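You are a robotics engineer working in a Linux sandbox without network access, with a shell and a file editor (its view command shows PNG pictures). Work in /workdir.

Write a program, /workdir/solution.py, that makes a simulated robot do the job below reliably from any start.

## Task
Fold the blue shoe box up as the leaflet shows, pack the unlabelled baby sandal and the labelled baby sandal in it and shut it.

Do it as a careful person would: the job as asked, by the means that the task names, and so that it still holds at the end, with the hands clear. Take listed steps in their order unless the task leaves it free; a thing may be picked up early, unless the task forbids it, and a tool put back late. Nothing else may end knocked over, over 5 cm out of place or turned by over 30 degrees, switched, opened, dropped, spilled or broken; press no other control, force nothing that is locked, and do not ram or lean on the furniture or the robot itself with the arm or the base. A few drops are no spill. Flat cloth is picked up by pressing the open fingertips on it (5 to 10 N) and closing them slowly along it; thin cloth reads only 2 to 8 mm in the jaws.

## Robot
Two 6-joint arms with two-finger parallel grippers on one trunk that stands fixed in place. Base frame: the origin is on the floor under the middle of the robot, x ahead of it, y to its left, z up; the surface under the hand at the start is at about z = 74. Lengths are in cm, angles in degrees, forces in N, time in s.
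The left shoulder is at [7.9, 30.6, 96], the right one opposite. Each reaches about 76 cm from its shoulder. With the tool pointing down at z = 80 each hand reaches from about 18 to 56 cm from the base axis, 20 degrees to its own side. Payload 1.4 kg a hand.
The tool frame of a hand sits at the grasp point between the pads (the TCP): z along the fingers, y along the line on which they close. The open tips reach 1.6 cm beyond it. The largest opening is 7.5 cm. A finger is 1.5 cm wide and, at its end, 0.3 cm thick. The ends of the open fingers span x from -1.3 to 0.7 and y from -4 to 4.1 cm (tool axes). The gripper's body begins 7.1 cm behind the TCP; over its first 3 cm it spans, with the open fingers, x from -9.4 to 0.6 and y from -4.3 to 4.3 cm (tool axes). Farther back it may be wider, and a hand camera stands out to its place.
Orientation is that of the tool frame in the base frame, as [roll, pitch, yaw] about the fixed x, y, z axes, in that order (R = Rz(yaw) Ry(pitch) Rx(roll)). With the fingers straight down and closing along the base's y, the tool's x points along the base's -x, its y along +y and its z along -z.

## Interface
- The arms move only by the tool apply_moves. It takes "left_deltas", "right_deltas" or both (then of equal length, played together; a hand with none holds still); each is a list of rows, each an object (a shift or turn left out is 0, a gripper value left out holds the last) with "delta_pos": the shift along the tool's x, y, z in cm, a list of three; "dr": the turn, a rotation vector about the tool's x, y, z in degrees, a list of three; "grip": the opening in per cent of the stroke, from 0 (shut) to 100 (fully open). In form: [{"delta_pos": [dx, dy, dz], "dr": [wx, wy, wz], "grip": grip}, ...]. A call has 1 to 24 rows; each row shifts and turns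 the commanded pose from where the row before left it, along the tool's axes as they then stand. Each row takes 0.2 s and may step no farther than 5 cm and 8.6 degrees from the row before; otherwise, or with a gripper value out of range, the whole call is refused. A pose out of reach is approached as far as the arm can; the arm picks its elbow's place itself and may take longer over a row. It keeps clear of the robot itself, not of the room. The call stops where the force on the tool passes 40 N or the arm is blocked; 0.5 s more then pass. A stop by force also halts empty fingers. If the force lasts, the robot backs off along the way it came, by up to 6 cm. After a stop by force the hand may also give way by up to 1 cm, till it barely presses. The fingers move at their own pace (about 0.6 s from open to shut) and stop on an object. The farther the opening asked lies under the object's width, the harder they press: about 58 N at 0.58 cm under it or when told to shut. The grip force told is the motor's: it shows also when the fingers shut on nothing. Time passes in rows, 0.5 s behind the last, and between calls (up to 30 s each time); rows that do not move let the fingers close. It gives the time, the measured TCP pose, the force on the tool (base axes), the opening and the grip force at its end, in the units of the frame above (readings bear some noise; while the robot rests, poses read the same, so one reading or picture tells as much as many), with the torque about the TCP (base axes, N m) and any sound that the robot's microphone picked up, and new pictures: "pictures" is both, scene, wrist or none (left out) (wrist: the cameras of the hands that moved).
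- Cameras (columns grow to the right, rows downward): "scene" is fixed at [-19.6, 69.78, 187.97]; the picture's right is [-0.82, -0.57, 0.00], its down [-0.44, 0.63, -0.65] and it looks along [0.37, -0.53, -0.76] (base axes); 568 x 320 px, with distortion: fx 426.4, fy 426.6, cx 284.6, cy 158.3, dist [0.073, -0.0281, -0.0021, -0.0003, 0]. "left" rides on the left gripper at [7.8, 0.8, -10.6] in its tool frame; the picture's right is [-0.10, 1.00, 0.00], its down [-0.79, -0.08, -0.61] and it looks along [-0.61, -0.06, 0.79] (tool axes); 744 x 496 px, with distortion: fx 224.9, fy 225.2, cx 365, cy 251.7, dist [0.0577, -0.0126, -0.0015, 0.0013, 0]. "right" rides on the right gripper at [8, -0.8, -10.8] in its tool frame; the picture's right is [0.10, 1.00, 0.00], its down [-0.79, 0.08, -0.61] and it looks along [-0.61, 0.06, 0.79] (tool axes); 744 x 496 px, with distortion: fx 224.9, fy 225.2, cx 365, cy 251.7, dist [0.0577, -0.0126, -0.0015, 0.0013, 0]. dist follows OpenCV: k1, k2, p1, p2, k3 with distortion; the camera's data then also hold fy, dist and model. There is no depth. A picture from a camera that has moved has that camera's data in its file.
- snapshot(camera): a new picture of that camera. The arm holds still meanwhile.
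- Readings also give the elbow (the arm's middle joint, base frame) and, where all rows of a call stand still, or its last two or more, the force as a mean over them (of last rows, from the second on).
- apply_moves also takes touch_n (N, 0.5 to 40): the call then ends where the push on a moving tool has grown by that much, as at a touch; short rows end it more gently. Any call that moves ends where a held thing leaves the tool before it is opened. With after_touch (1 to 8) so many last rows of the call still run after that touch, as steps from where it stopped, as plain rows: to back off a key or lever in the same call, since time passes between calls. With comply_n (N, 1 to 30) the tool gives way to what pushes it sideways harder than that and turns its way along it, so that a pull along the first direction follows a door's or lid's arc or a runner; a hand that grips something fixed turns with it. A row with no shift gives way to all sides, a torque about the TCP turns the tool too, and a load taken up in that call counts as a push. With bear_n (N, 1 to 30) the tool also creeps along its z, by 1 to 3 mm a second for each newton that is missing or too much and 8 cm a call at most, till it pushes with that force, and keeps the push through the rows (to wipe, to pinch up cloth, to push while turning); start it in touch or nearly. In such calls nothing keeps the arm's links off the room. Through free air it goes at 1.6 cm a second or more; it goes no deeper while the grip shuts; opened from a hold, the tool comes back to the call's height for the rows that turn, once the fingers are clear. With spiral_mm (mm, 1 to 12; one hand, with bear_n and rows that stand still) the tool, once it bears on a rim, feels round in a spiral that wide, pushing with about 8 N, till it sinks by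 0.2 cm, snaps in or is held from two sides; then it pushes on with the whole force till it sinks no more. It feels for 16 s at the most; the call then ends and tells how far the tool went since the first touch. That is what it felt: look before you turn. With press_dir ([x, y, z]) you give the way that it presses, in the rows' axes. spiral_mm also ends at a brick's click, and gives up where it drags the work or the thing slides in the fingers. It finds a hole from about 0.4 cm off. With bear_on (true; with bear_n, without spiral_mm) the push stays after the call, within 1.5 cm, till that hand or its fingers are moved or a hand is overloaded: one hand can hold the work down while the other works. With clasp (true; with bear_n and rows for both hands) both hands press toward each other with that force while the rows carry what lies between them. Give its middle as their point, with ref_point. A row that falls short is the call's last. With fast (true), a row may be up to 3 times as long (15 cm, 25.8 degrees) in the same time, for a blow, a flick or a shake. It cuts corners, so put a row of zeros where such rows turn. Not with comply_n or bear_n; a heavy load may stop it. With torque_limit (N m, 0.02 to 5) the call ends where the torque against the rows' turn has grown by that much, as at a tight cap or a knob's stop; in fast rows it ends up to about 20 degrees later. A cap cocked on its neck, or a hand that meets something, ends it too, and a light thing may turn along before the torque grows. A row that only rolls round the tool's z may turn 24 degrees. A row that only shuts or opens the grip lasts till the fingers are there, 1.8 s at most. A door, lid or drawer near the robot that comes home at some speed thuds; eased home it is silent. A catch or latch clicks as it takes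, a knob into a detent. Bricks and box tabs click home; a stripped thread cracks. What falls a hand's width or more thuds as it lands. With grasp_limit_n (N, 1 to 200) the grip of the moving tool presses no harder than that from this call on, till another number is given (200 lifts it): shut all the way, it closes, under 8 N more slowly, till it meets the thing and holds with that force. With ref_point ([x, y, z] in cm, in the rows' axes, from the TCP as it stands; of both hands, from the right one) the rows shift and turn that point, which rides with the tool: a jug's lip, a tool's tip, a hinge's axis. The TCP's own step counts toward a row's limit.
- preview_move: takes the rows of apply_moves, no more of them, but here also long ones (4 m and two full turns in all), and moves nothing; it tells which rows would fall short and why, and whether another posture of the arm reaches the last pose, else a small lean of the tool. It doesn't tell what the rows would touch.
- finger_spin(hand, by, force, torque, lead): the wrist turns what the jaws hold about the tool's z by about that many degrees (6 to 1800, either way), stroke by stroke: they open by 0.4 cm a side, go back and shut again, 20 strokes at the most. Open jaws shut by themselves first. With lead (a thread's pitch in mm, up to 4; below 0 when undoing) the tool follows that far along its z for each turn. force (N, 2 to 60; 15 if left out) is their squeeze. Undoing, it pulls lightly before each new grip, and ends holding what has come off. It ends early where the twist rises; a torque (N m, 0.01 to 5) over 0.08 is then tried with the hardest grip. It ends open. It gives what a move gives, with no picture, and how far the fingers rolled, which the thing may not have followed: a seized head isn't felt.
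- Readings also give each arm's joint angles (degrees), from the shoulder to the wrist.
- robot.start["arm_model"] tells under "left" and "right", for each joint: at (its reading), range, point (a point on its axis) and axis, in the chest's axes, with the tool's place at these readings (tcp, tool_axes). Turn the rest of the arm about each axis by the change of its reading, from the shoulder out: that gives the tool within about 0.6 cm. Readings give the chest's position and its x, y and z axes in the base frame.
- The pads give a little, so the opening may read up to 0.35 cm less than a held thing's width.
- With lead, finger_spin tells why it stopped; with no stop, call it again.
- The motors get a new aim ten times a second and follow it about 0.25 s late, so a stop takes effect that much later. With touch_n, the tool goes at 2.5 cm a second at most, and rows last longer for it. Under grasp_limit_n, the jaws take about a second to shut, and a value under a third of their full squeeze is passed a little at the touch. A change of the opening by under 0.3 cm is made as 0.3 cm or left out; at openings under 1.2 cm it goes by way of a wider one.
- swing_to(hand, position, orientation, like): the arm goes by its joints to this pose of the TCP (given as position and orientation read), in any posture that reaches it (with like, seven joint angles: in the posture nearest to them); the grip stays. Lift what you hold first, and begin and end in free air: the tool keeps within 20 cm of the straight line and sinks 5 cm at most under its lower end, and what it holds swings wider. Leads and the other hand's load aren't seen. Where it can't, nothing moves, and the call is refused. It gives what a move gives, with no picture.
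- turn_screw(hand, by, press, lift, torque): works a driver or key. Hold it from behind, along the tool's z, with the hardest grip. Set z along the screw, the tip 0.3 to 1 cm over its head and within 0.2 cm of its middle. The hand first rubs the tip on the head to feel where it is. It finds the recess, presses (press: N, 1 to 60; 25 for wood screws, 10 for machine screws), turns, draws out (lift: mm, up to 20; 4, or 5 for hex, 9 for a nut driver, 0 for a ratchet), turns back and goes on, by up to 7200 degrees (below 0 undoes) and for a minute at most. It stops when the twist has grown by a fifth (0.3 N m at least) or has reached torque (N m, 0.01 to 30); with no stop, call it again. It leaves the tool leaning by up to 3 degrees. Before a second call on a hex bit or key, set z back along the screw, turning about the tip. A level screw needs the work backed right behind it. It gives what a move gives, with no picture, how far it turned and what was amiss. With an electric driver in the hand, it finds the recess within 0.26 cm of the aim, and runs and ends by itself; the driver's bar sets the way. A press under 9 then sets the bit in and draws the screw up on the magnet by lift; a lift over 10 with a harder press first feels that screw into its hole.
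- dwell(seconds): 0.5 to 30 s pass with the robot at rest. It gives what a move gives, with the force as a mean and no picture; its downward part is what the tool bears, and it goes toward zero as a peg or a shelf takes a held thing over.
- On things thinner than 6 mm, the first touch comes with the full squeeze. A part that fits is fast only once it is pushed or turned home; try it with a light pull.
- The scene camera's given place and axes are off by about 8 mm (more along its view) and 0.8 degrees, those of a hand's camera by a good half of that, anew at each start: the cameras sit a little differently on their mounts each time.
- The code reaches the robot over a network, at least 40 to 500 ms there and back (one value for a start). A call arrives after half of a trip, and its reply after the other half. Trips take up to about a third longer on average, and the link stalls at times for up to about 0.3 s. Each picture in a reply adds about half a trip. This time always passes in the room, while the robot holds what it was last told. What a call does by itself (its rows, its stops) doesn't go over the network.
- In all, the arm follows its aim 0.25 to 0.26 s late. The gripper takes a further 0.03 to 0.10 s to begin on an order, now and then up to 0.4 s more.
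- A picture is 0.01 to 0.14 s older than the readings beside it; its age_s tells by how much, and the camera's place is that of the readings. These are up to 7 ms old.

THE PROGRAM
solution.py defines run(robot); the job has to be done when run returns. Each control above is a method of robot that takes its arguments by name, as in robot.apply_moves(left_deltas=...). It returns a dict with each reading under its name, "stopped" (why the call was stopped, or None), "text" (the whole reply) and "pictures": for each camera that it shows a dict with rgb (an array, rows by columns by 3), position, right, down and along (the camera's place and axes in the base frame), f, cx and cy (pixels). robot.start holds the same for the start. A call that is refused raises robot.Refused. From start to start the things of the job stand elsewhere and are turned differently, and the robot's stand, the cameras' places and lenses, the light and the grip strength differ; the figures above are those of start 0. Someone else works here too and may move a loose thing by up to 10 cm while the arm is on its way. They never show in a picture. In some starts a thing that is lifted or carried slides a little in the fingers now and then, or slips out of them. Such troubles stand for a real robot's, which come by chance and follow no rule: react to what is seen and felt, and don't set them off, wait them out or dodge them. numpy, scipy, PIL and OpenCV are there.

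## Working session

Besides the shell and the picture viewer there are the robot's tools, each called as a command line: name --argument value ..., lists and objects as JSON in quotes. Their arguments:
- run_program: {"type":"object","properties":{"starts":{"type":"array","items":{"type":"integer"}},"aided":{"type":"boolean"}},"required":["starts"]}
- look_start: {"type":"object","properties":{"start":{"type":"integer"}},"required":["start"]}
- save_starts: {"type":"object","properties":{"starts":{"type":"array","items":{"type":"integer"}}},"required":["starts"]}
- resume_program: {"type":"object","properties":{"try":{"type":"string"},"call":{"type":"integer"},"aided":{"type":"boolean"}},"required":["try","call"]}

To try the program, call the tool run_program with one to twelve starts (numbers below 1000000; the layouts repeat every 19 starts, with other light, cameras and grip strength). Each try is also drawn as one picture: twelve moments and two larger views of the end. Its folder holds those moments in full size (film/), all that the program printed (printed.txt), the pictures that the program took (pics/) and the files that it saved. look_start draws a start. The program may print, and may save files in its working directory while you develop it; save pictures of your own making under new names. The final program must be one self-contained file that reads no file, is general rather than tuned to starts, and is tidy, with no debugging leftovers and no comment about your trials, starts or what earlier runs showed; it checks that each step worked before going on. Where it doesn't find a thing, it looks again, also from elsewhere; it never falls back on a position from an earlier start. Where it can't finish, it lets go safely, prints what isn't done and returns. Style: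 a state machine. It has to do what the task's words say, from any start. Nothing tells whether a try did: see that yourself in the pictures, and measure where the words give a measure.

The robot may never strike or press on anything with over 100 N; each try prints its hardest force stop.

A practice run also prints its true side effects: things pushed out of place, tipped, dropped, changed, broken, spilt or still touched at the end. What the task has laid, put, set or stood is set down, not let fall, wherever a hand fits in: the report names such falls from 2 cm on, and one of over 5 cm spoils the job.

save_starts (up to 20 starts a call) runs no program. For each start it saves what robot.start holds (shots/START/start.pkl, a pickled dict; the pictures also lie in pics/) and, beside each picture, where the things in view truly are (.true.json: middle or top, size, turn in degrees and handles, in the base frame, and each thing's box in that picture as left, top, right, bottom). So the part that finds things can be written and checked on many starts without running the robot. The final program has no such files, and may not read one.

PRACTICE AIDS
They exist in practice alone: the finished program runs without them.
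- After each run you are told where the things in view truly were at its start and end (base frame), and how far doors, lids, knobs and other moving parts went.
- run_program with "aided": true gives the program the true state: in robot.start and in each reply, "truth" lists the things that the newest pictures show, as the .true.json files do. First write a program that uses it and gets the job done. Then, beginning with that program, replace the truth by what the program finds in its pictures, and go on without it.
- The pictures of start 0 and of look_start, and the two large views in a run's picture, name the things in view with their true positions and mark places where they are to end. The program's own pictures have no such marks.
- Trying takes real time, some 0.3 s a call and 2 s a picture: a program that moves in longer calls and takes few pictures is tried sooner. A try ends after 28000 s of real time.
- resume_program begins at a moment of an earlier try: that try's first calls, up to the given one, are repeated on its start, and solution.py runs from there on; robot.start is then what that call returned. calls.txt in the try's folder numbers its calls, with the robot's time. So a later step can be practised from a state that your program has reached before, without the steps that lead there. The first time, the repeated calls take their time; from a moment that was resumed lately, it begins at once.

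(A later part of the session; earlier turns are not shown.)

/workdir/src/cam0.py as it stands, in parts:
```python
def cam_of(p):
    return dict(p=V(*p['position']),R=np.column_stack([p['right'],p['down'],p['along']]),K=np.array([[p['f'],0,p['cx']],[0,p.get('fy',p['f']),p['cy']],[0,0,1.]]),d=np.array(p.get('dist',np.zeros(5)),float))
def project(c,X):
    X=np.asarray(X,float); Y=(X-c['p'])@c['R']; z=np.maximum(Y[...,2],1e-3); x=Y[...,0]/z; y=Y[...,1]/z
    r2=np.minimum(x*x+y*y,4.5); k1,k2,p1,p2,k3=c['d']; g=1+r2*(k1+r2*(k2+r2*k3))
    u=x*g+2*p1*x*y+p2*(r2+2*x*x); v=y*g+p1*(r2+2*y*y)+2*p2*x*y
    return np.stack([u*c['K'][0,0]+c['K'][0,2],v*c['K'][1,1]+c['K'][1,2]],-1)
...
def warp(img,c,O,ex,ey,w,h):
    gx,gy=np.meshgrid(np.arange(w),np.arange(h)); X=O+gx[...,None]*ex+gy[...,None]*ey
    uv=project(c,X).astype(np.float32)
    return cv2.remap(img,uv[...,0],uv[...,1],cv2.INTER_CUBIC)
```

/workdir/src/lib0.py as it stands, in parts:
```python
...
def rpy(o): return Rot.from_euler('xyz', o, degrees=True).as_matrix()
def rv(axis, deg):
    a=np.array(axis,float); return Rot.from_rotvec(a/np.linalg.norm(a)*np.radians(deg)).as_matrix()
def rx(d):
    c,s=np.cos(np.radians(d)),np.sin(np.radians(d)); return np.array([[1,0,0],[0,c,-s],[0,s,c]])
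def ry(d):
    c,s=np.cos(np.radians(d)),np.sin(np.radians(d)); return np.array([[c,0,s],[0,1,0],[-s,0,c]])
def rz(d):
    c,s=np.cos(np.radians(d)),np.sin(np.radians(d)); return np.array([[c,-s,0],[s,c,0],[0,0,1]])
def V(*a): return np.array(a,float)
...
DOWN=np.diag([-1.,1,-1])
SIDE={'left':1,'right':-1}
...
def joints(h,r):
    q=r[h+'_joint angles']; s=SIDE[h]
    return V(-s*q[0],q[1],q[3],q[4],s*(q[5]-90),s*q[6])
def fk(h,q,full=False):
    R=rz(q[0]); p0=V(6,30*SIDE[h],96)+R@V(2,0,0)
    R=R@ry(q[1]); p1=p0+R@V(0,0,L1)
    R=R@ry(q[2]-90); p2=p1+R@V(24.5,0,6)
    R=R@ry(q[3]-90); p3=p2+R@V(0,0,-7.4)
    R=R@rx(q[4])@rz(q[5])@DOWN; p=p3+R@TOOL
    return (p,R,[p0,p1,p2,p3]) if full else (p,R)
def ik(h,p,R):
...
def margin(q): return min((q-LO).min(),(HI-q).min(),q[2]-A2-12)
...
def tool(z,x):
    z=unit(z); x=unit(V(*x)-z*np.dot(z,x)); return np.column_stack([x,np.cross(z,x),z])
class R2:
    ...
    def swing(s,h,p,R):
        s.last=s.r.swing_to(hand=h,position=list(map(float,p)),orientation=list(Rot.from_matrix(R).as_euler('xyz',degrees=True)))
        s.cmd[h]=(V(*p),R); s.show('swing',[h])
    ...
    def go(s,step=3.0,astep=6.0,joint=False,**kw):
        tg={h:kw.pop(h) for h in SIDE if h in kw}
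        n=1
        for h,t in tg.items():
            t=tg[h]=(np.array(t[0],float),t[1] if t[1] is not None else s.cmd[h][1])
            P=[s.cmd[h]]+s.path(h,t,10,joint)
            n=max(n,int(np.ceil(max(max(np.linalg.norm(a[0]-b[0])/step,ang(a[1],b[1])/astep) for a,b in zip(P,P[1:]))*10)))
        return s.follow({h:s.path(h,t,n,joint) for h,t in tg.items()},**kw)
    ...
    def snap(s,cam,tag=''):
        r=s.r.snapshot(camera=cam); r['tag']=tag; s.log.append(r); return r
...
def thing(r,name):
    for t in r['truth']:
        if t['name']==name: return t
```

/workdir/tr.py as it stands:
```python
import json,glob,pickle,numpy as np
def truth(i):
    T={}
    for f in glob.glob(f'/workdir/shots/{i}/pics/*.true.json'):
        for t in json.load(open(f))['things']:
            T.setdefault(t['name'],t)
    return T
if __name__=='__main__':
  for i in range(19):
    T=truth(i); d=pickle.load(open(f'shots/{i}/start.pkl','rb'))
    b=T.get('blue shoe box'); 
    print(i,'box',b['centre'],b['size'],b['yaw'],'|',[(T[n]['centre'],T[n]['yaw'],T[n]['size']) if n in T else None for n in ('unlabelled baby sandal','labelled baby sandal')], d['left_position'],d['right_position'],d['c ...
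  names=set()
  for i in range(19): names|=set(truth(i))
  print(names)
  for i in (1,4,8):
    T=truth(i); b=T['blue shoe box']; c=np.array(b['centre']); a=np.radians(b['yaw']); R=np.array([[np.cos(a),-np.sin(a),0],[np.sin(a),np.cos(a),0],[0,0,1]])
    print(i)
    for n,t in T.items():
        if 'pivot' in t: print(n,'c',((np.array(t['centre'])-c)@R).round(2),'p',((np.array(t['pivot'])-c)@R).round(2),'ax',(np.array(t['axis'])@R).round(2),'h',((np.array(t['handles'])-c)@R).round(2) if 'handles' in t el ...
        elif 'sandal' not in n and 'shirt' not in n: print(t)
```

View /workdir/v/b.png

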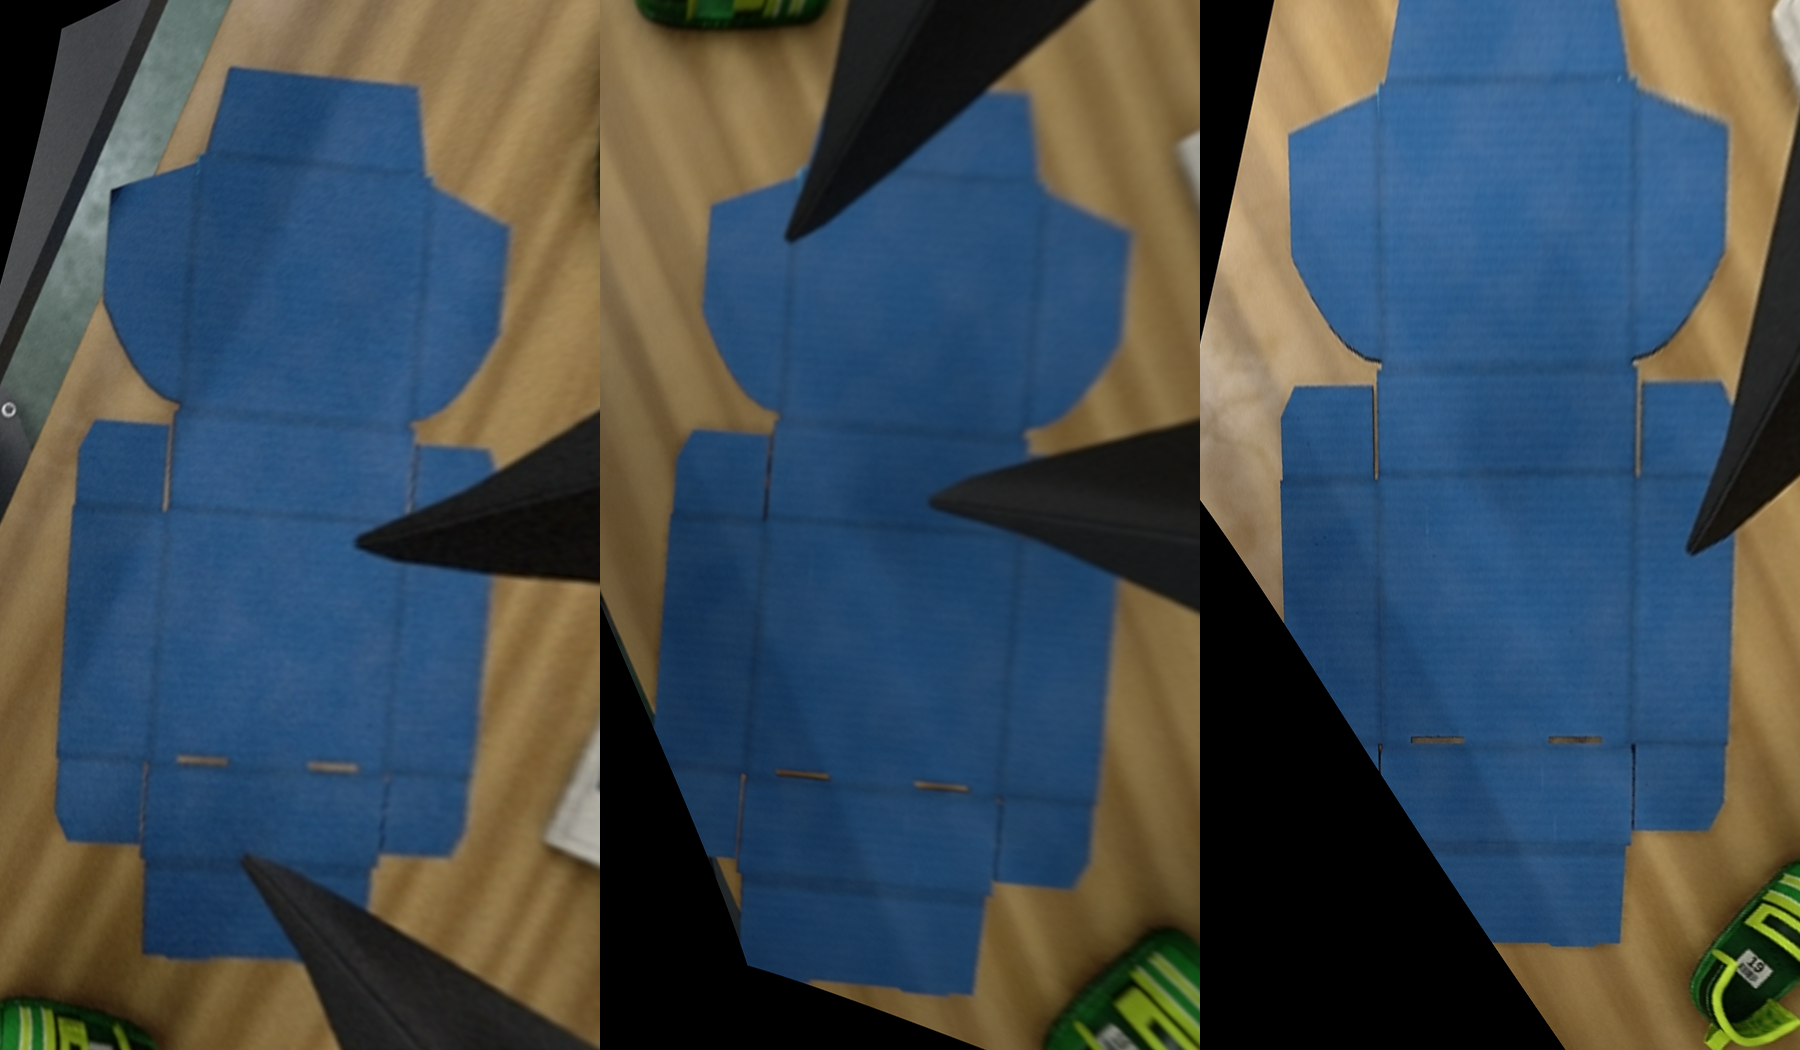

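```bash
cd /workdir; cat > src/fit0.py <<'E'
HALF=[(0,-22.75),(3.0,-22.75),(3.05,-22.9),(5.95,-22.9),(6.0,-22.75),(7.85,-22.75),(8.2,-16.3),(8.2,-15.7),(8.6,-15.7),(8.6,-14.7),(14.3,-14.7),(15.2,-12.9),(15.2,-8.8),(15.3,-8.7),(15.3,8.7),(15.2,8.8),(15.2,12.9),(14.3,14.7),(8.5,14.7),(8.5,15.7),(8.23,15.7),(8.23,16.1),(9.6,16.6),(11.2,17.9),(12.8,20.0),(14.2,22.7),(14.2,30.4),(8.23,32.6),(8.23,33),(7.9,33),(6.9,38.9),(0,38.9)]
def outline_points(half,step=0.6,minlen=1.2):
    P=np.array(half,float); X=[];N=[];I=[]
    for i,(a,b) in enumerate(zip(P,P[1:])):
        L=np.linalg.norm(b-a)
        if L<minlen: continue
        t=(b-a)/L
        for s in np.linspace(0.4,L-0.4,max(int(L/step),2)):
            for m in (1,-1):
                X.append([m*(a+t*s)[0],(a+t*s)[1],0]); N.append([m*t[1],-t[0],0]); I.append(i)
    return np.array(X),np.array(N),np.array(I)
def blue_level(rgb):
    f=rgb.astype(np.float32); return f[...,2]-f[...,0], (f[...,2]-f[...,0])/(f[...,2]+f[...,0]+12)
def sample(img,uv):
    uv=uv.astype(np.float32); return cv2.remap(img,uv[...,0],uv[...,1],cv2.INTER_LINEAR,borderMode=cv2.BORDER_CONSTANT,borderValue=np.nan)
def find_edges(lv,c,X,N,reach):
    lin,rat=lv
    u=project(c,X); T=np.cross(N,[0,0,1.]); t=project(c,X+0.05*T)-u; o=project(c,X+0.05*N)-u
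    n=np.column_stack([t[:,1],-t[:,0]]); n/=np.linalg.norm(n,axis=1,keepdims=True)+1e-9; n*=np.sign((n*o).sum(1))[:,None]
    s=np.arange(-reach-4,reach+4.01,0.5); pts=u[:,None]+s[None,:,None]*n[:,None]
    a=sample(lin,pts); b=sample(rat,pts); k=6
    ok=(b[:,:-2*k]>0.25)&(b[:,2*k:]<-0.15)
    g=np.where(ok,a[:,k-2:-k-2]-a[:,k+2:-k+2],0); g=np.nan_to_num(g)*np.exp(-0.5*(s[k:-k]/(reach*0.8))**2)
    j=g.argmax(1); r=np.arange(len(j)); good=(g[r,j]>8)&(((X-c['p'])@c['R'])[:,2]>3)
    w=a[r[:,None],j[:,None]+np.arange(2*k+1)]
    frac=np.clip((w-w[:,-1:])/(w[:,:1]-w[:,-1:]+1e-6),0,1)
    pos=s[j]+0.5*(frac.sum(1)-0.5)
    good&=np.isfinite(pos)
    return u+n*np.nan_to_num(pos)[:,None],n,good
def moved(c,d,about=None):
    Q=Rot.from_rotvec(np.radians(d[3:6])).as_matrix(); about=c['p'] if about is None else about
    return dict(c,p=about+Q@(c['p']-about)+d[:3],R=Q@c['R'])
def fit_cam(rgb,c,X,N,reaches=(40,30,20,14,8,5,3,3),prior=V(3,3,3,8,8,8)):
    lv=blue_level(rgb); c0=c; d=np.zeros(6)
    for reach in reaches:
        c=moved(c0,d)
        Xs=X.copy(); Xs[:,2]-=0.1*(((c['p']-X)*N).sum(1)>0)
        e,n,g=find_edges(lv,c,Xs,N,reach)
        def res(d): return ((project(moved(c0,d),Xs[g])-e[g])*n[g]).sum(1)
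        for it in range(4):
            r=res(d); J=np.column_stack([(res(d+1e-3*v)-r)/1e-3 for v in np.eye(6)])
            sc=max(reach/5,0.6); w=1/(1+(r/sc)**2)/sc**2
            H=J.T@(J*w[:,None])+np.diag(1/prior**2)
            d=d-np.linalg.solve(H,J.T@(w*r)+d/prior**2)
    r=res(d)
    return moved(c0,d),dict(n=int(g.sum()),rms=np.sqrt(np.mean(np.minimum(r**2,4))),d=d,sd=np.sqrt(np.diag(np.linalg.inv(H))),e=e,g=g,H=H)
E
cat > t.py <<'E'
for f in ('lib0','cam0','fit0'): exec(open(f'src/{f}.py').read())
from tr import truth
YAW=[16.11,20.29,162.32,18.34,29.19,9.3,-27.7,25.69,35.79,-7.92,31.99,13.72,-8.57,-8.93,-3.43,2.29,23.7,-27.79,24.37]
X0,N0,I=outline_points(HALF)
acc=np.zeros((1320,680)); cnt=acc+1e-6; acc3=np.zeros((1320,680,3)); offs=[]
for i in range(19):
    d=pickle.load(open(f'shots/{i}/start.pkl','rb')); b=truth(i)['blue shoe box']; R=rz(YAW[i]); C=V(*b['centre'][:2],74.17)
    for cam in ('left','right','scene'):
        p=d['pictures'][cam]; c=cam_of(p)
        c2,inf=fit_cam(p['rgb'],c,C+X0@R.T,N0@R.T,reaches=(40,30,20,14,8,5,3,3) if cam!='scene' else (10,8,5,3,3))
        if inf['n']>200 and inf['rms']<1.0:
            print(i,cam,inf['n'],round(inf['rms'],2),inf['d'],inf['sd'])
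            s=0.05; w=warp(p['rgb'],c2,C+R@V(-17,41,0),R@V(s,0,0),R@V(0,-s,0),680,1320).astype(float)
            gx,gy=np.meshgrid(np.arange(680),np.arange(1320)); Xg=C+(V(-17,41,0)+gx[...,None]*V(s,0,0)+gy[...,None]*V(0,-s,0))@R.T
            dist=np.linalg.norm(Xg-c2['p'],axis=2); wt=(c['K'][0,0]*(c2['p'][2]-74)/dist**2)**4*(np.abs(w[...,2]-w[...,0])>8)
            acc3+=w*wt[...,None]; cnt+=wt
im=(acc3/cnt[...,None]).astype(np.uint8)[...,::-1].copy(); cv2.imwrite('v/mean.png',im)
im=cv2.resize(np.clip(im*1.5,0,255).astype(np.uint8),None,fx=2,fy=2,interpolation=cv2.INTER_CUBIC)
for m in (1,):
    P=np.array([((m*x+17)/0.025+.5,(41-y)/0.025+.5) for x,y in HALF]); cv2.polylines(im,[(P*16).astype(np.int32)],False,(0,0,255),1,cv2.LINE_AA,4)
cv2.imwrite('v/b.png',np.hstack([im[:1320,680:],im[1320:,680:],im[:1320,:680][:,::-1]]))
E
python3 t.py
```

```text
1 right 242 0.56 [-0.65 -0.22 -0.79 -0.89 -3.41  3.81] [0.05 0.05 0.04 0.05 0.08 0.04]
2 right 204 0.44 [ 0.09 -0.72 -1.22 -0.88 -2.45  3.52] [0.07 0.05 0.08 0.06 0.1  0.04]
3 left 206 0.43 [-0.15 -0.42  0.25  0.24  0.07  4.93] [0.07 0.06 0.07 0.06 0.08 0.05]
3 right 229 0.53 [-0.57 -0.92 -0.64  2.12  0.1   0.67] [0.04 0.05 0.04 0.05 0.06 0.04]
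3 scene 240 0.42 [-1.09 -0.36  0.    0.03 -0.73 -0.18] [0.17 0.1  0.26 0.12 0.11 0.08]
4 scene 218 0.25 [-0.09  1.33  2.07  0.23  0.82 -0.23] [0.34 0.26 0.3  0.15 0.22 0.09]
5 right 247 0.64 [ 0.01  0.44 -0.28  1.06  1.46 -5.6 ] [0.04 0.04 0.04 0.05 0.07 0.04]
5 scene 209 0.21 [-3.07 -0.89  0.36  0.69 -0.75  0.59] [0.76 0.71 1.24 0.19 0.25 0.19]
6 right 248 0.5 [-1.27 -0.61  0.53 -1.2  -1.53  2.59] [0.08 0.05 0.08 0.06 0.09 0.04]
7 scene 224 0.29 [ 0.34  0.28  2.23 -0.73  0.52  0.13] [0.35 0.27 0.26 0.14 0.21 0.07]
8 scene 218 0.25 [ 0.51 -1.3  -0.74  0.84 -0.13  0.07] [0.37 0.39 0.35 0.23 0.2  0.11]
9 right 257 0.71 [-0.65 -0.05  0.87  1.31 -0.78 -1.4 ] [0.06 0.04 0.03 0.05 0.08 0.03]
9 scene 249 0.27 [-0.4  -0.98  1.36  0.35 -0.15 -0.24] [0.25 0.22 0.27 0.13 0.15 0.07]
11 scene 208 0.24 [-0.09 -1.31  0.84  0.71 -0.03  0.47] [0.44 0.37 0.69 0.14 0.21 0.12]
12 right 207 0.47 [-0.3  -0.45 -0.02  3.53 -0.18  1.19] [0.07 0.06 0.09 0.05 0.08 0.05]
12 scene 281 0.25 [-0.05 -0.77  1.22  0.34 -0.43  0.08] [0.35 0.28 0.32 0.17 0.21 0.07]
13 right 204 0.54 [-0.13  0.53 -0.86  1.23 -1.76 -2.86] [0.08 0.05 0.08 0.05 0.1  0.05]
14 right 232 0.59 [ 0.6  -0.08 -0.59  0.17  0.98 -1.78] [0.05 0.05 0.06 0.05 0.08 0.04]
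14 scene 226 0.3 [-0.15 -1.19  1.   -0.2   0.34 -0.89] [0.21 0.13 0.32 0.11 0.16 0.08]
15 scene 221 0.25 [-0.92 -1.1   0.85  0.6  -0.86 -1.01] [0.58 0.45 0.6  0.22 0.28 0.11]
16 right 212 0.58 [-0.6  -0.51 -0.71 -0.97 -2.75  0.6 ] [0.06 0.05 0.04 0.06 0.08 0.04]
17 left 202 0.43 [ 0.9  -1.01 -0.21  0.29  1.29  4.73] [0.04 0.06 0.05 0.08 0.07 0.04]
17 right 217 0.68 [ 0.27  0.09  0.01 -2.56  2.41  0.43] [0.07 0.05 0.03 0.06 0.09 0.03]
18 left 201 0.4 [-0.14  0.95  0.52  1.63  1.28 -5.86] [0.07 0.07 0.13 0.08 0.09 0.04]
18 scene 265 0.3 [-0.94 -0.25 -1.37  0.41 -0.41 -0.57] [0.26 0.27 0.33 0.19 0.15 0.09]
```

View /workdir/v/b.png

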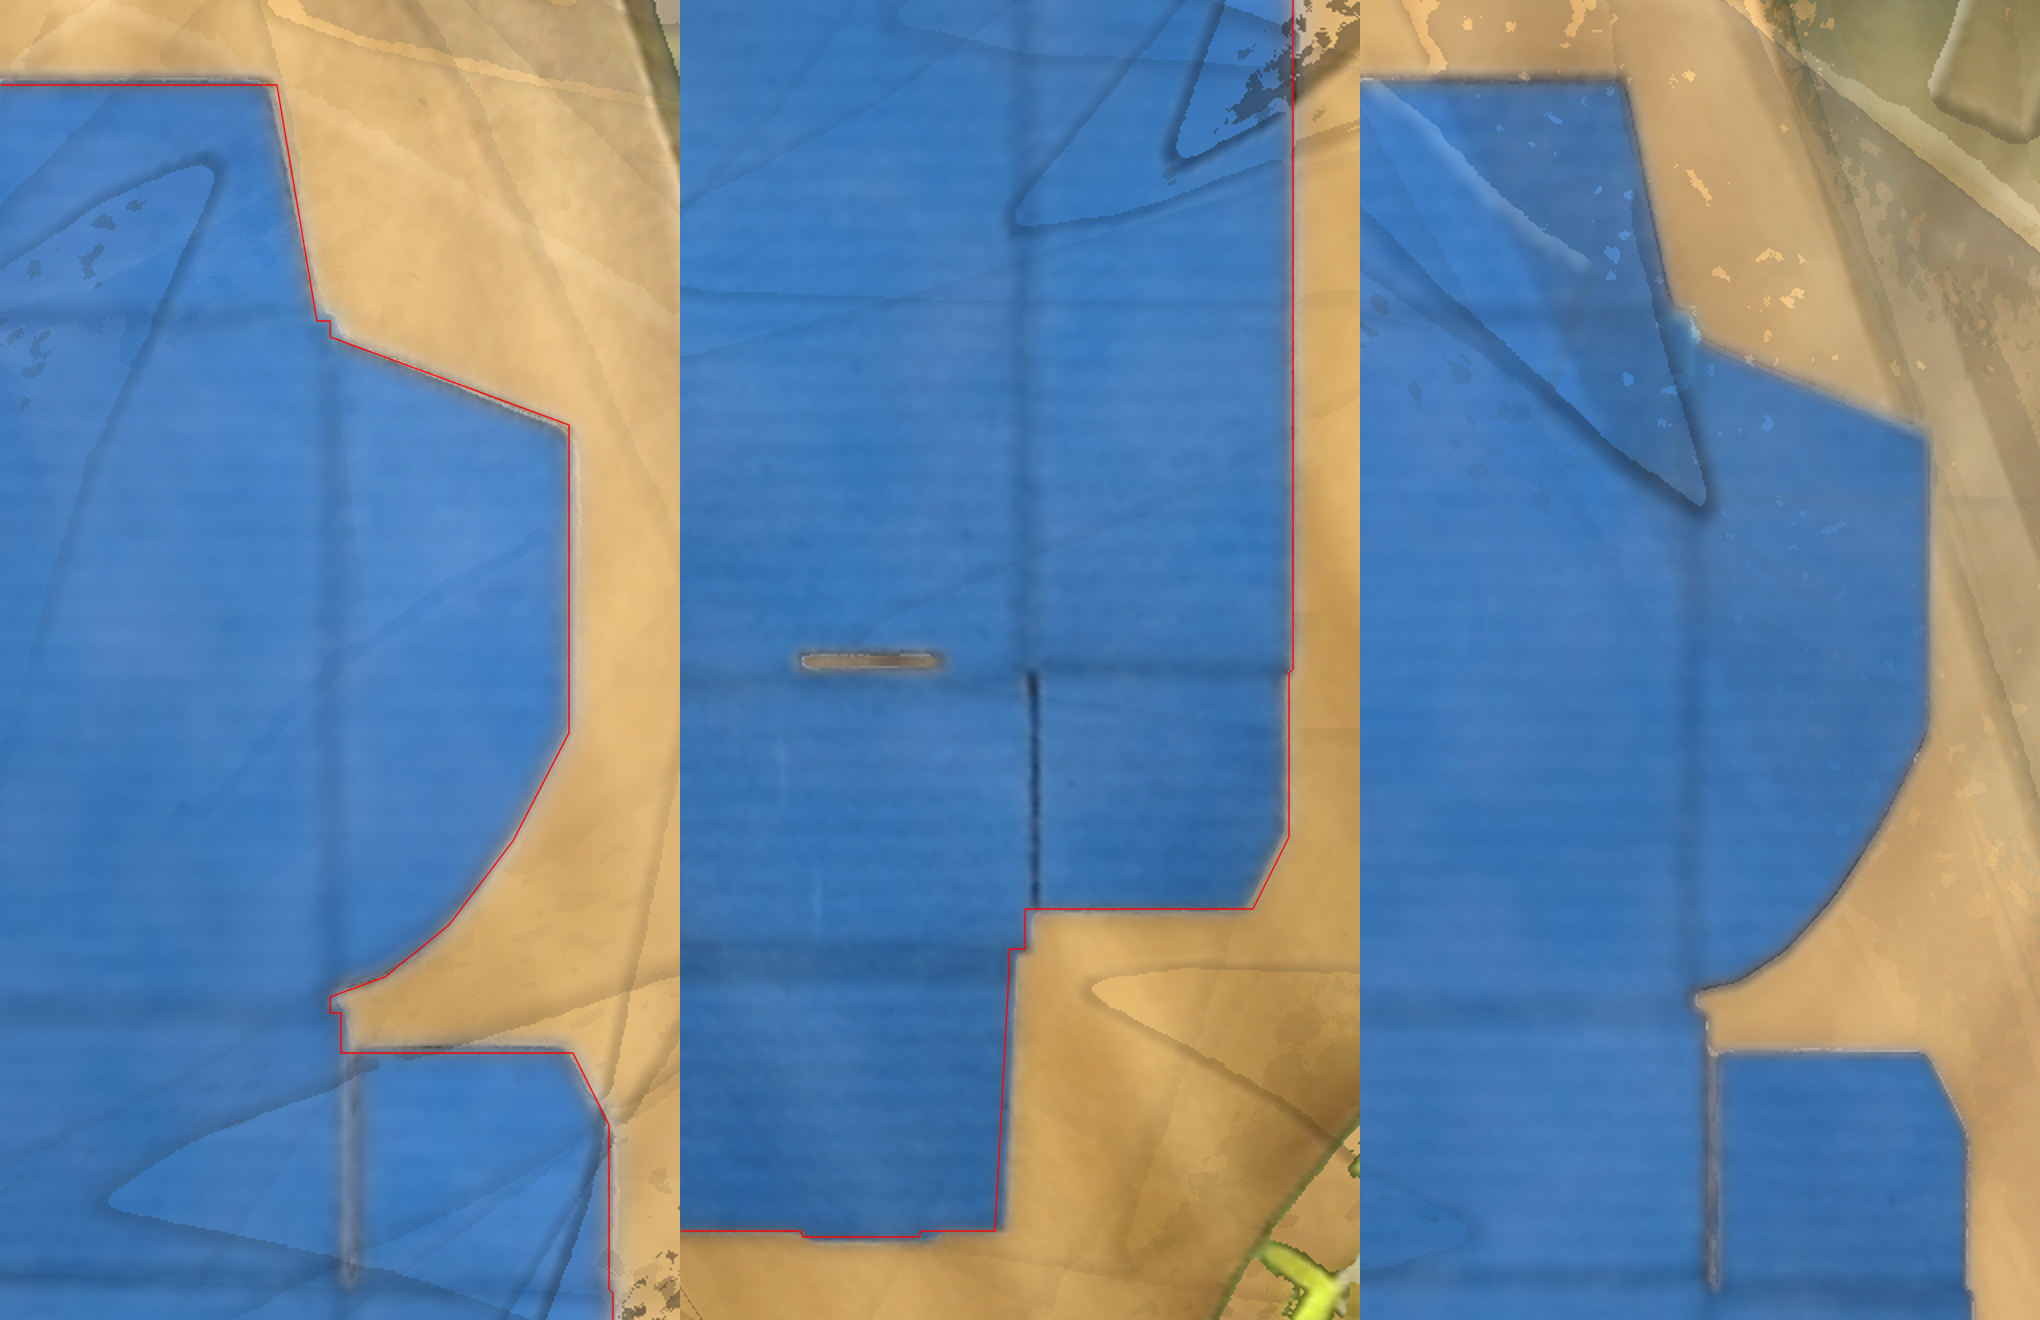

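```bash
cd /workdir; python3 - <<'E'
s=open('src/fit0.py').read().split('\n',1)[1]
open('src/fit0.py','w').write("HALF=[(0,-22.75),(3.0,-22.75),(3.05,-22.92),(6.25,-22.92),(6.3,-22.75),(8.0,-22.75),(8.35,-16.3),(8.35,-15.7),(8.6,-15.7),(8.6,-14.76),(14.35,-14.76),(15.2,-12.95),(15.2,-8.8),(15.3,-8.7),(15.3,8.7),(15.2,8.8),(15.2,12.95),(14.35,14.76),(8.6,14.76),(8.6,15.7),(8.23,15.7),(8.23,16.15),(9.4,16.45),(10.6,17.3),(11.8,18.6),(13.0,20.4),(14.2,22.7),(14.2,30.2),(8.23,32.6),(8.23,33),(7.9,33),(6.7,38.9),(0,38.9)]\n"+s)
E
cat > t.py <<'E'
for f in ('lib0','cam0','fit0'): exec(open(f'src/{f}.py').read())
from scipy.optimize import least_squares
X0,N0,I=outline_points(HALF)
L=pickle.load(open('runs/004_start4/log.pkl','rb')); R=rz(29.19); C=V(39.3,-14.2,74.17)
for h in SIDE:
  D=[]; dprev=None
  for r in L:
    if h in r['pictures']:
        p=r['pictures'][h]; c=cam_of(p)
        c2,inf=fit_cam(p['rgb'],c,C+X0@R.T,N0@R.T)
        pt,Rt=V(*r[h+'_position']),rpy(r[h+'_orientation'])
        Q=c2['R']@c['R'].T; tip=c2['p']+Q@(pt+Rt@V(0,0,1.6)-c['p'])-(pt+Rt@V(0,0,1.6))
        print(h,joints(h,r),inf['n'],round(inf['rms'],2),inf['d'],'tool rot',Rt.T@inf['d'][3:],'tip',tip)
        if inf['n']>90 and inf['rms']<0.8: D.append((joints(h,r),pt,Rt,c,c2,inf))
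  def pred(x,q,pt,Rt,c):
      p0,R0=fk(h,q); p1,R1=fk(h,q+x[:6]); p1=p1+pt-p0; R1=R1@R0.T@Rt
      return p1+R1@(Rt.T@(c['p']-pt)+x[6:9]), R1@Rot.from_rotvec(np.radians(x[9:12])).as_matrix()@Rt.T@c['R']
  def res(x):
      o=[x[:6]/3,x[6:9]/.4,x[9:12]/.5]
      for q,pt,Rt,c,c2,inf in D:
          p,Rc=pred(x,q,pt,Rt,c); o+=[(p-c2['p'])/.1,np.degrees(Rot.from_matrix(Rc@c2['R'].T).as_rotvec())/.2]
      return np.concatenate(o)
  s=least_squares(res,np.zeros(12)); print(s.x); print(s.fun[12:].reshape(-1,6)*[.1,.1,.1,.2,.2,.2])
E
python3 t.py
```

```text
left [-29.4  31.9  76.7  71.3  -0.1  -0.4] 170 0.37 [ 0.61 -0.3   0.99  2.74  2.29  1.39] tool rot [-1.25  3.34 -1.4 ] tip [0.21 0.46 0.53]
left [-45.1  43.1  46.5  84.7  -0.1  -0.1] 176 0.37 [ 0.38 -0.07  0.78  3.52  1.42  1.54] tool rot [-1.62  3.49 -1.39] tip [0.27 0.82 0.22]
left [-43.   34.1  93.1  53.1  -0.1  -2. ] 132 0.43 [ 0.47 -0.07  0.87  3.37  1.58  1.26] tool rot [-1.25  3.5  -1.28] tip [0.25 0.78 0.39]
left [-43.6  33.3  96.   31.1  -0.3  58.5] 137 0.24 [0.96 0.11 0.1  3.92 2.39 1.71] tool rot [-4.66  0.87 -1.23] tip [ 0.56  1.13 -0.41]
left [-54.   33.7  94.7  31.7   2.9 -51.2] 129 0.47 [0.28 1.04 0.02 3.03 1.74 1.39] tool rot [ 2.23  2.85 -1.01] tip [ 0.21  1.61 -0.52]
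left [-25.3  49.4  44.7  45.8   6.3   7.7] 42 0.43 [-1.21  0.29  1.89  3.4   2.57  1.84] tool rot [-3.18  3.38  0.29] tip [-1.28  1.    1.04]
left [-22.7  52.3  57.4  30.1   5.3   6.1] 26 0.46 [ 0.07 -2.91 -1.45  2.02  1.6   1.9 ] tool rot [-2.41  2.06 -0.44] tip [ 0.08 -2.31 -1.97]
[ 1.42  3.87 -3.45  3.71  0.64  0.12  0.04 -0.5  -1.18 -0.64 -0.61  0.16]
[[ 0.    0.24 -0.05  0.06  0.19 -0.06]
 [ 0.01  0.17 -0.2  -0.14  0.2  -0.08]
 [ 0.   -0.08  0.03 -0.08  0.16  0.06]
 [ 0.   -0.1   0.06  0.11 -0.17  0.1 ]
 [-0.21 -0.14  0.1  -0.07 -0.26  0.1 ]]
right [ 8.7 35.8 71.5 72.8  0.2 11. ] 167 0.31 [-0.94 -1.06 -0.09  1.07 -4.36  5.25] tool rot [ 0.46 -4.43 -5.27] tip [-0.37 -0.14  0.56]
right [27.1 43.6 50.4 80.8 -0.5 -7.1] 148 0.3 [-1.06 -0.69 -0.07  1.63 -4.05  5.33] tool rot [-0.63 -4.35 -5.31] tip [-0.67  0.43  0.66]
right [18.8 39.4 84.4 56.6 -0.3  0.9] 135 0.35 [-0.86 -0.84 -0.09  1.73 -4.11  5.61] tool rot [-0.21 -4.48 -5.59] tip [-0.36  0.26  0.56]
right [24.4 33.5 94.2 52.5 -0.2 65.2] 105 0.45 [ 0.17 -0.02  0.7   1.65 -4.    5.35] tool rot [ 4.02 -1.66 -5.34] tip [0.29 0.27 0.89]
right [ 12.6  33.8  93.4  53.    0.1 -61.9] 110 0.37 [-1.93  0.28  0.55  0.94 -4.15  5.57] tool rot [-3.74 -2.   -5.58] tip [-0.54  1.11  0.93]
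right [ 11.1  14.6 132.6  -1.4   5.    7. ] 130 0.24 [-0.88 -0.91  0.26 -2.07 -5.35  4.84] tool rot [ 0.35 -4.32 -6.13] tip [-0.88 -0.04  1.23]
right [23.1 47.7 43.3 49.1 -5.  -6.2] 0 nan [0. 0. 0. 0. 0. 0.] tool rot [0. 0. 0.] tip [ 0. -0. -0.]
right [27.2 52.1 48.6 39.8 -7.6 -9.3] 0 nan [0. 0. 0. 0. 0. 0.] tool rot [0. 0. 0.] tip [ 0.  0. -0.]
[ 0.92 -4.08  4.6  -4.94  0.18  4.44  0.72  0.06 -0.15 -0.    0.05 -0.15]
[[ 0.13  0.36  0.12 -0.37 -0.01  0.24]
 [ 0.32 -0.05  0.31  0.01  0.    0.16]
 [-0.05  0.02  0.2  -0.26 -0.01 -0.11]
 [ 0.09 -0.28 -0.08  0.18  0.01  0.16]
 [-0.13 -0.1  -0.13  0.13 -0.14 -0.06]
 [ 0.03  0.1  -0.43  0.51  0.17 -0.12]]
numpy/_core/fromnumeric.py:3860: RuntimeWarning: Mean of empty slice.
  return _methods._mean(a, axis=axis, dtype=dtype,
numpy/_core/_methods.py:144: RuntimeWarning: invalid value encountered in scalar divide
  ret = ret.dtype.type(ret / rcount)
```

```bash
cd /workdir; cat >> src/lib0.py <<'E'
_LOG=open('log.txt','w')
def print(*a):
    _LOG.write(' '.join(str(x) for x in a)+'\n'); _LOG.flush()
def P(h,p,yaw,tilt,roll=0): return {h:(V(*p),rz(yaw)@ry(-tilt)@rz(roll)@DOWN)}
E
cat > src/e1.py <<'E'
def run(robot):
    m=R2(robot)
    m.swing('right',V(36,-30,95),DOWN)
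    m.swing('left',V(36,30,95),DOWN)
    z=V(0.35,0.94,0)
    up=V(0,0,1); sd=np.cross(up,z)
    m.go(right=(V(44,-14,92),tool(z,-up)),joint=True)
    m.go(left=(V(44,2,100),rz(-60)@ry(-15)@DOWN),joint=True)
    for g in (100,0):
      for a in ((0,45,90,-45,-90) if g else (-90,-45,0,45,90)):
        m.go(right=(V(44,2,88),tool(z,rv(z,a)@-up)),joint=True,grip=g,hold=2,tag=f'{g} {a}')
        m.snap('left')
    pickle.dump(m.log,open('log.pkl','wb'))
E
cat > t.py <<'E'
exec(open('src/lib0.py').read().split('_LOG')[0])
z=V(0.35,0.94,0); up=V(0,0,1)
for a in (0,45,90,-45,-90): print(ik('right',V(44,2,88),tool(z,rv(z,a)@-up)))
print(ik('left',V(44,2,100),rz(-60)@ry(-15)@DOWN))
print(ik('right',V(44,-14,92),tool(z,-up)))
E
python3 t.py; cat src/lib0.py src/e1.py > solution.py
```

```text
[ 27.01  41.28 130.79 -82.07  42.56   0.  ]
[ 23.59  46.08 124.58 -80.66  45.99 -45.  ]
[ 22.28  53.5  120.26 -83.76  47.3  -90.  ]
[ 30.87  42.71 135.4  -88.1   38.71  45.  ]
[ 32.6   50.05 135.31 -95.36  36.98  90.  ]
[-36.36  56.8   13.76  95.64  -5.96 -22.92]
[  0.74  27.83 141.39 -79.22  68.84   0.  ]
```

```bash
cd /workdir; cat > src/e1.py <<'E'
def run(robot):
    m=R2(robot)
    m.swing('right',V(36,-30,95),DOWN)
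    m.swing('left',V(36,30,95),DOWN)
    z=V(0,1,0); up=V(0,0,1)
    m.go(right=(V(36,-8,90),tool(z,-up)),joint=True)
    m.go(left=(V(40,10,97),rz(-30)@ry(-5)@DOWN),joint=True)
    for g in (100,0):
      for a in ((0,45,90,-45,-90) if g else (-90,-45,0,45,90)):
        m.go(right=(V(35,13,87),tool(z,rv(z,a)@-up)),joint=True,grip=g,hold=2,tag=f'{g} {a}')
        m.snap('left')
    pickle.dump(m.log,open('log.pkl','wb'))
E
cat > t.py <<'E'
exec(open('src/lib0.py').read().split('_LOG')[0])
z=V(0,1,0); up=V(0,0,1)
for a in (0,45,90,-45,-90): print(ik('right',V(35,13,87),tool(z,rv(z,a)@-up)))
print(ik('left',V(40,10,97),rz(-30)@ry(-5)@DOWN))
print(ik('right',V(36,-8,90),tool(z,-up)))
E
python3 t.py; cat src/lib0.py src/e1.py > solution.py
```

```text
[ 42.28  46.3  122.33 -78.64  47.72   0.  ]
[ 39.39  51.24 115.23 -76.47  50.61 -45.  ]
[ 38.29  58.35 110.36 -78.71  51.71 -90.  ]
[ 45.53  47.12 127.65 -84.77  44.47  45.  ]
[ 46.99  53.67 127.74 -91.41  43.01  90.  ]
[-30.43  33.95  62.01  79.04   0.04   0.43]
[ 10.15  31.39 145.49 -86.88  79.85   0.  ]
```

```bash
cd /workdir; sed -i 's/(0,45,90,-45,-90) if g else (-90,-45,0,45,90)/(0,45,-45,-90) if g else (-90,-45,0,45)/; s/V(36,-8,90)/V(38,0,90)/' src/e1.py; cat src/lib0.py src/e1.py > solution.py
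```

```text
(no output)
```

run_program --starts '[15]'

```text
start 15: the program crashed; ended at 21 s after 10 calls; force stops 0; side effects: none; picture: runs/005_start15/film.png
truly, at the start (base frame, cm): blue shoe box middle [36.0, -11.9, 74.1], turned 2.0 degrees; unlabelled baby sandal middle [31.0, 37.4, 76.6], turned -78.0 degrees; blue shoe box inside top [36.0, -11.7, 74.2], turned 2.0 degrees; labelled baby sandal middle [30.4, -47.1, 76.6], turned 114.0 degrees; folded child t-shirt middle [35.1, 60.8, 79.1], turned -90.0 degrees; blue shoe box lid flap middle [34.5, 23.9, 74.1], turned to 0.0 degrees (shut 90.0, open 0.0); folded child t-shirt middle [35.3, 61.5, 77.1], turned -89.0 degrees; folded child t-shirt middle [34.1, 60.9, 75.0], turned -91.0 degrees; tape dispenser middle [-7.0, -73.0, 99.6], turned -160.0 degrees; blue shoe box lid middle [35.0, 12.5, 74.1], turned to -0.0 degrees (shut 90.0, open 0.0); blue shoe box left lid wing middle [24.1, 12.4, 74.1], turned to -0.0 degrees (shut 90.0, open 0.0); blue shoe box inner wall middle [36.8, -31.4, 74.1], turned to -0.0 degrees (shut 90.0, open 0.0); blue shoe box left front ear middle [24.5, -24.1, 74.1], turned to -0.0 degrees (shut 90.0, open 0.0); blue shoe box wall top middle [36.6, -27.9, 74.1], turned to -0.0 degrees (shut 90.0, open 0.0); blue shoe box right lid wing middle [45.8, 13.3, 74.1], turned to 0.0 degrees (shut 90.0, open 0.0); blue shoe box front wall middle [36.5, -24.3, 74.1], turned to -0.0 degrees (shut 90.0, open 0.0)
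truly, at the end (base frame, cm): blue shoe box middle [36.0, -11.9, 74.1], turned 2.0 degrees; unlabelled baby sandal middle [31.0, 37.4, 76.6], turned -78.0 degrees; blue shoe box inside top [36.0, -11.7, 74.2], turned 2.0 degrees; labelled baby sandal middle [30.4, -47.1, 76.6], turned 114.0 degrees; blue shoe box lid middle [35.0, 12.5, 74.1], turned to -0.0 degrees (shut 90.0, open 0.0); blue shoe box left lid wing middle [24.1, 12.4, 74.1], turned to -0.0 degrees (shut 90.0, open 0.0); blue shoe box lid flap middle [34.5, 23.9, 74.1], turned to 0.0 degrees (shut 90.0, open 0.0); blue shoe box right lid wing middle [45.8, 13.3, 74.1], turned to 0.0 degrees (shut 90.0, open 0.0); blue shoe box back wall middle [35.5, 0.5, 74.1], turned to -0.0 degrees (shut 90.0, open 0.0); blue shoe box left back ear middle [23.6, -0.6, 74.1], turned to 0.0 degrees (shut 90.0, open 0.0); blue shoe box right back ear middle [47.4, 0.3, 74.1], turned to 0.0 degrees (shut 90.0, open 0.0); blue shoe box left side middle [24.0, -12.3, 74.1], turned to -0.0 degrees (shut 90.0, open 0.0); blue shoe box right side middle [47.9, -11.4, 74.1], turned to -0.0 degrees (shut 90.0, open 0.0); leaflet middle [70.5, -8.8, 87.3], turned -92.0 degrees; blue shoe box front wall middle [36.5, -24.3, 74.1], turned to -0.0 degrees (shut 90.0, open 0.0); blue shoe box left front ear middle [24.5, -24.1, 74.1], turned to -0.0 degrees (shut 90.0, open 0.0)
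truly, parts that move: blue shoe box lid flap turns from 90 (shut) to 0 (open) degrees: 0 at the start, 0 to 0 on the way, 0 at the end; blue shoe box lid turns from 90 (shut) to 0 (open) degrees: -0 at the start, -0 to -0 on the way, -0 at the end; blue shoe box left lid wing turns from 90 (shut) to 0 (open) degrees: -0 at the start, -0 to -0 on the way, -0 at the end; blue shoe box inner wall turns from 90 (shut) to 0 (open) degrees: -0 at the start, -0 to -0 on the way, -0 at the end; blue shoe box left front ear turns from 90 (shut) to 0 (open) degrees: -0 at the start, -0 to -0 on the way, -0 at the end; blue shoe box wall top turns from 90 (shut) to 0 (open) degrees: -0 at the start, -0 to -0 on the way, -0 at the end; blue shoe box right lid wing turns from 90 (shut) to 0 (open) degrees: 0 at the start, 0 to 0 on the way, 0 at the end; blue shoe box front wall turns from 90 (shut) to 0 (open) degrees: -0 at the start, -0 to -0 on the way, -0 at the end
Traceback (most recent call last):
  File "solution.py", line 112, in run
    m.go(right=(V(35,13,87),tool(z,rv(z,a)@-up)),joint=True,grip=g,hold=2,tag=f'{g} {a}')
    ~~~~^^^^^^^^^^^^^^^^^^^^^^^^^^^^^^^^^^^^^^^^^^^^^^^^^^^^^^^^^^^^^^^^^^^^^^^^^^^^^^^^^
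  File "solution.py", line 64, in go
    return s.follow({h:s.path(h,t,n,joint) for h,t in tg.items()},**kw)
           ~~~~~~~~^^^^^^^^^^^^^^^^^^^^^^^^^^^^^^^^^^^^^^^^^^^^^^^^^^^^
  File "solution.py", line 70, in follow
    if m<0: print('UNREACHABLE',tag,h,m,ik(h,*P[-1])); raise RuntimeError('reach')
                                                       ^^^^^^^^^^^^^^^^^^^^^^^^^^^
RuntimeError: reach
```

```bash
cd /workdir; cut -c1-200 runs/005_start15/log.txt | tail -4; python3 -c "
import cv2, numpy as np,glob
f=sorted(glob.glob('runs/005_start15/pics/*left.png'))[1:]
print(f)
ims=[cv2.rotate(cv2.imread(a),cv2.ROTATE_180) for a in f]
cv2.imwrite('v/a.png',np.hstack(ims))
"
```

```text
100 0 right t 12.4 cmd [35. 13. 87.] err [ 1.06 -0.57  0.42] [ 0.58 -0.39 -1.9 ] F [-0.3, -4.2, 1.5] w 7.5 q [ 41.  46. 122. -79.  47.  -0.]  
100 45 right t 15.6 cmd [35. 13. 87.] err [-0.16  0.07  0.25] [ 0.07 -0.3  -0.13] F [-0.6, -1.0, 0.8] w 7.5 q [ 40.  51. 116. -76.  50. -45.]  
100 -45 right t 20.4 cmd [35. 13. 87.] err [ 0.1  -0.04 -0.37] [-0.56  0.7  -0.13] F [0.2, 0.4, -1.0] w 7.5 q [ 45.  47. 127. -84.  44.  45.]  
UNREACHABLE 100 -90 right -3.411462973421038 [ 46.99  53.67 127.74 -91.41  43.01  90.  ]
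['runs/005_start15/pics/007_left.png', 'runs/005_start15/pics/010_left.png', 'runs/005_start15/pics/012_left.png']
```

View /workdir/v/a.png

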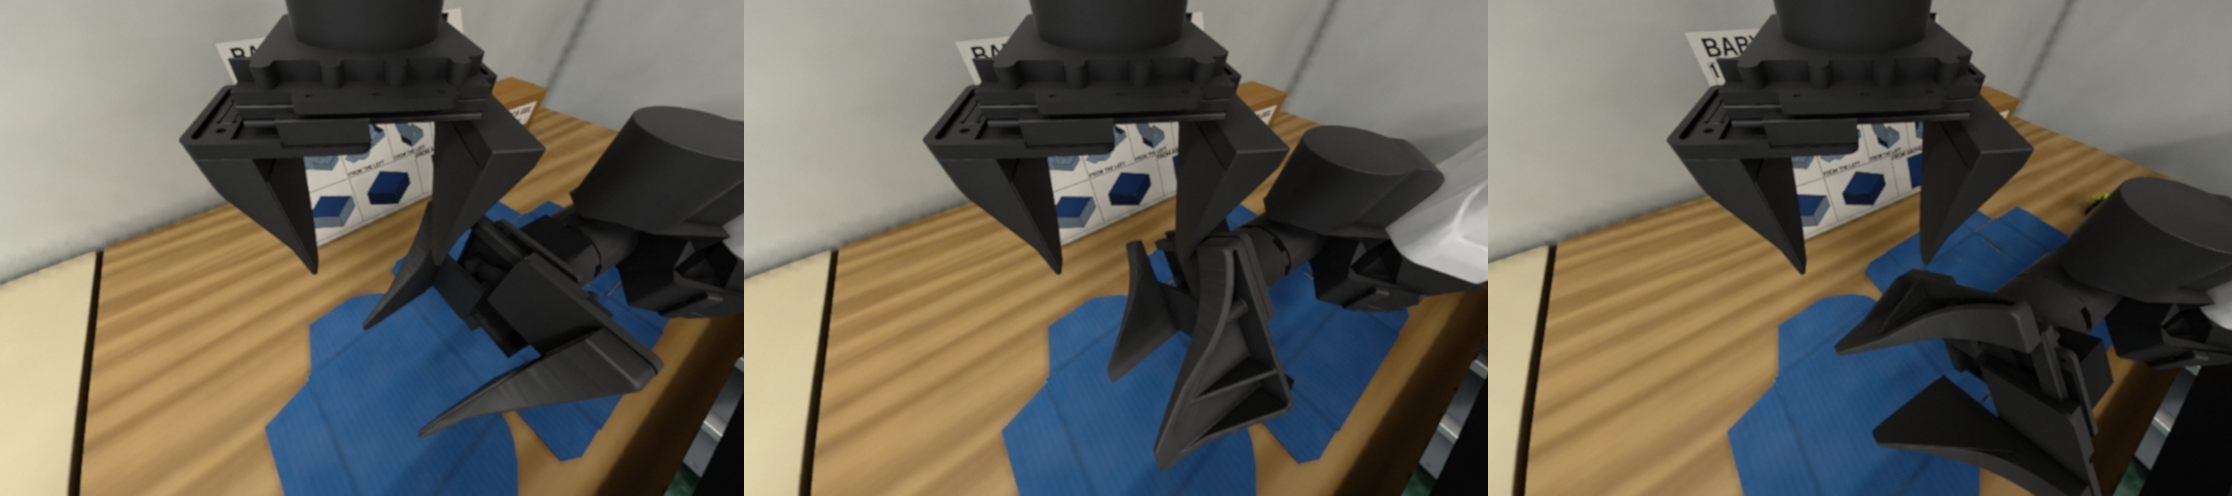

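```bash
cd /workdir; cat > src/e1.py <<'E'
def run(robot):
    m=R2(robot)
    b=thing(robot.start,'blue shoe box'); C=V(*b['centre']); 
    m.swing('right',V(30,-40,95),DOWN)
    m.swing('left',V(30,40,95),DOWN)
    rng=np.random.default_rng(1)
    for h in SIDE:
        n=0
        while n<20:
            p=C+V(rng.uniform(-4,14),rng.uniform(-14,20),rng.uniform(5,20))
            psi=np.degrees(np.arctan2(p[1]-30*SIDE[h],p[0]-6))
            R=rz(psi)@ry(-rng.uniform(-15,35))@rx(rng.uniform(-30,30))@rz(rng.uniform(-90,90))@DOWN
            q=ik(h,p,R); cp=p+R@V(8,0,-10.8); look=p+R@V(0,0,-1)-cp; hit=cp+look*(74-cp[2])/look[2]
            if margin(q)<4 or look[2]>-9 or cp[2]<86 or (p+R@V(-9.4,0,-7))[2]<82 or p[0]>54 or cp[0]<24 or abs(hit[0]-C[0])>20 or abs(hit[1]-C[1]-8)>22: continue
            n+=1
            m.go(**{h:(p,R)},joint=True,hold=2,pictures='wrist',grip=(100,50,0,100)[(n-1)//5],step=4.5,astep=8)
        m.go(**{h:(V(30,40*SIDE[h],95),DOWN)},joint=True,step=4.5,astep=8)
    pickle.dump(m.log,open('log.pkl','wb'))
E
cat src/lib0.py src/e1.py > solution.py
```

```text
(no output)
```

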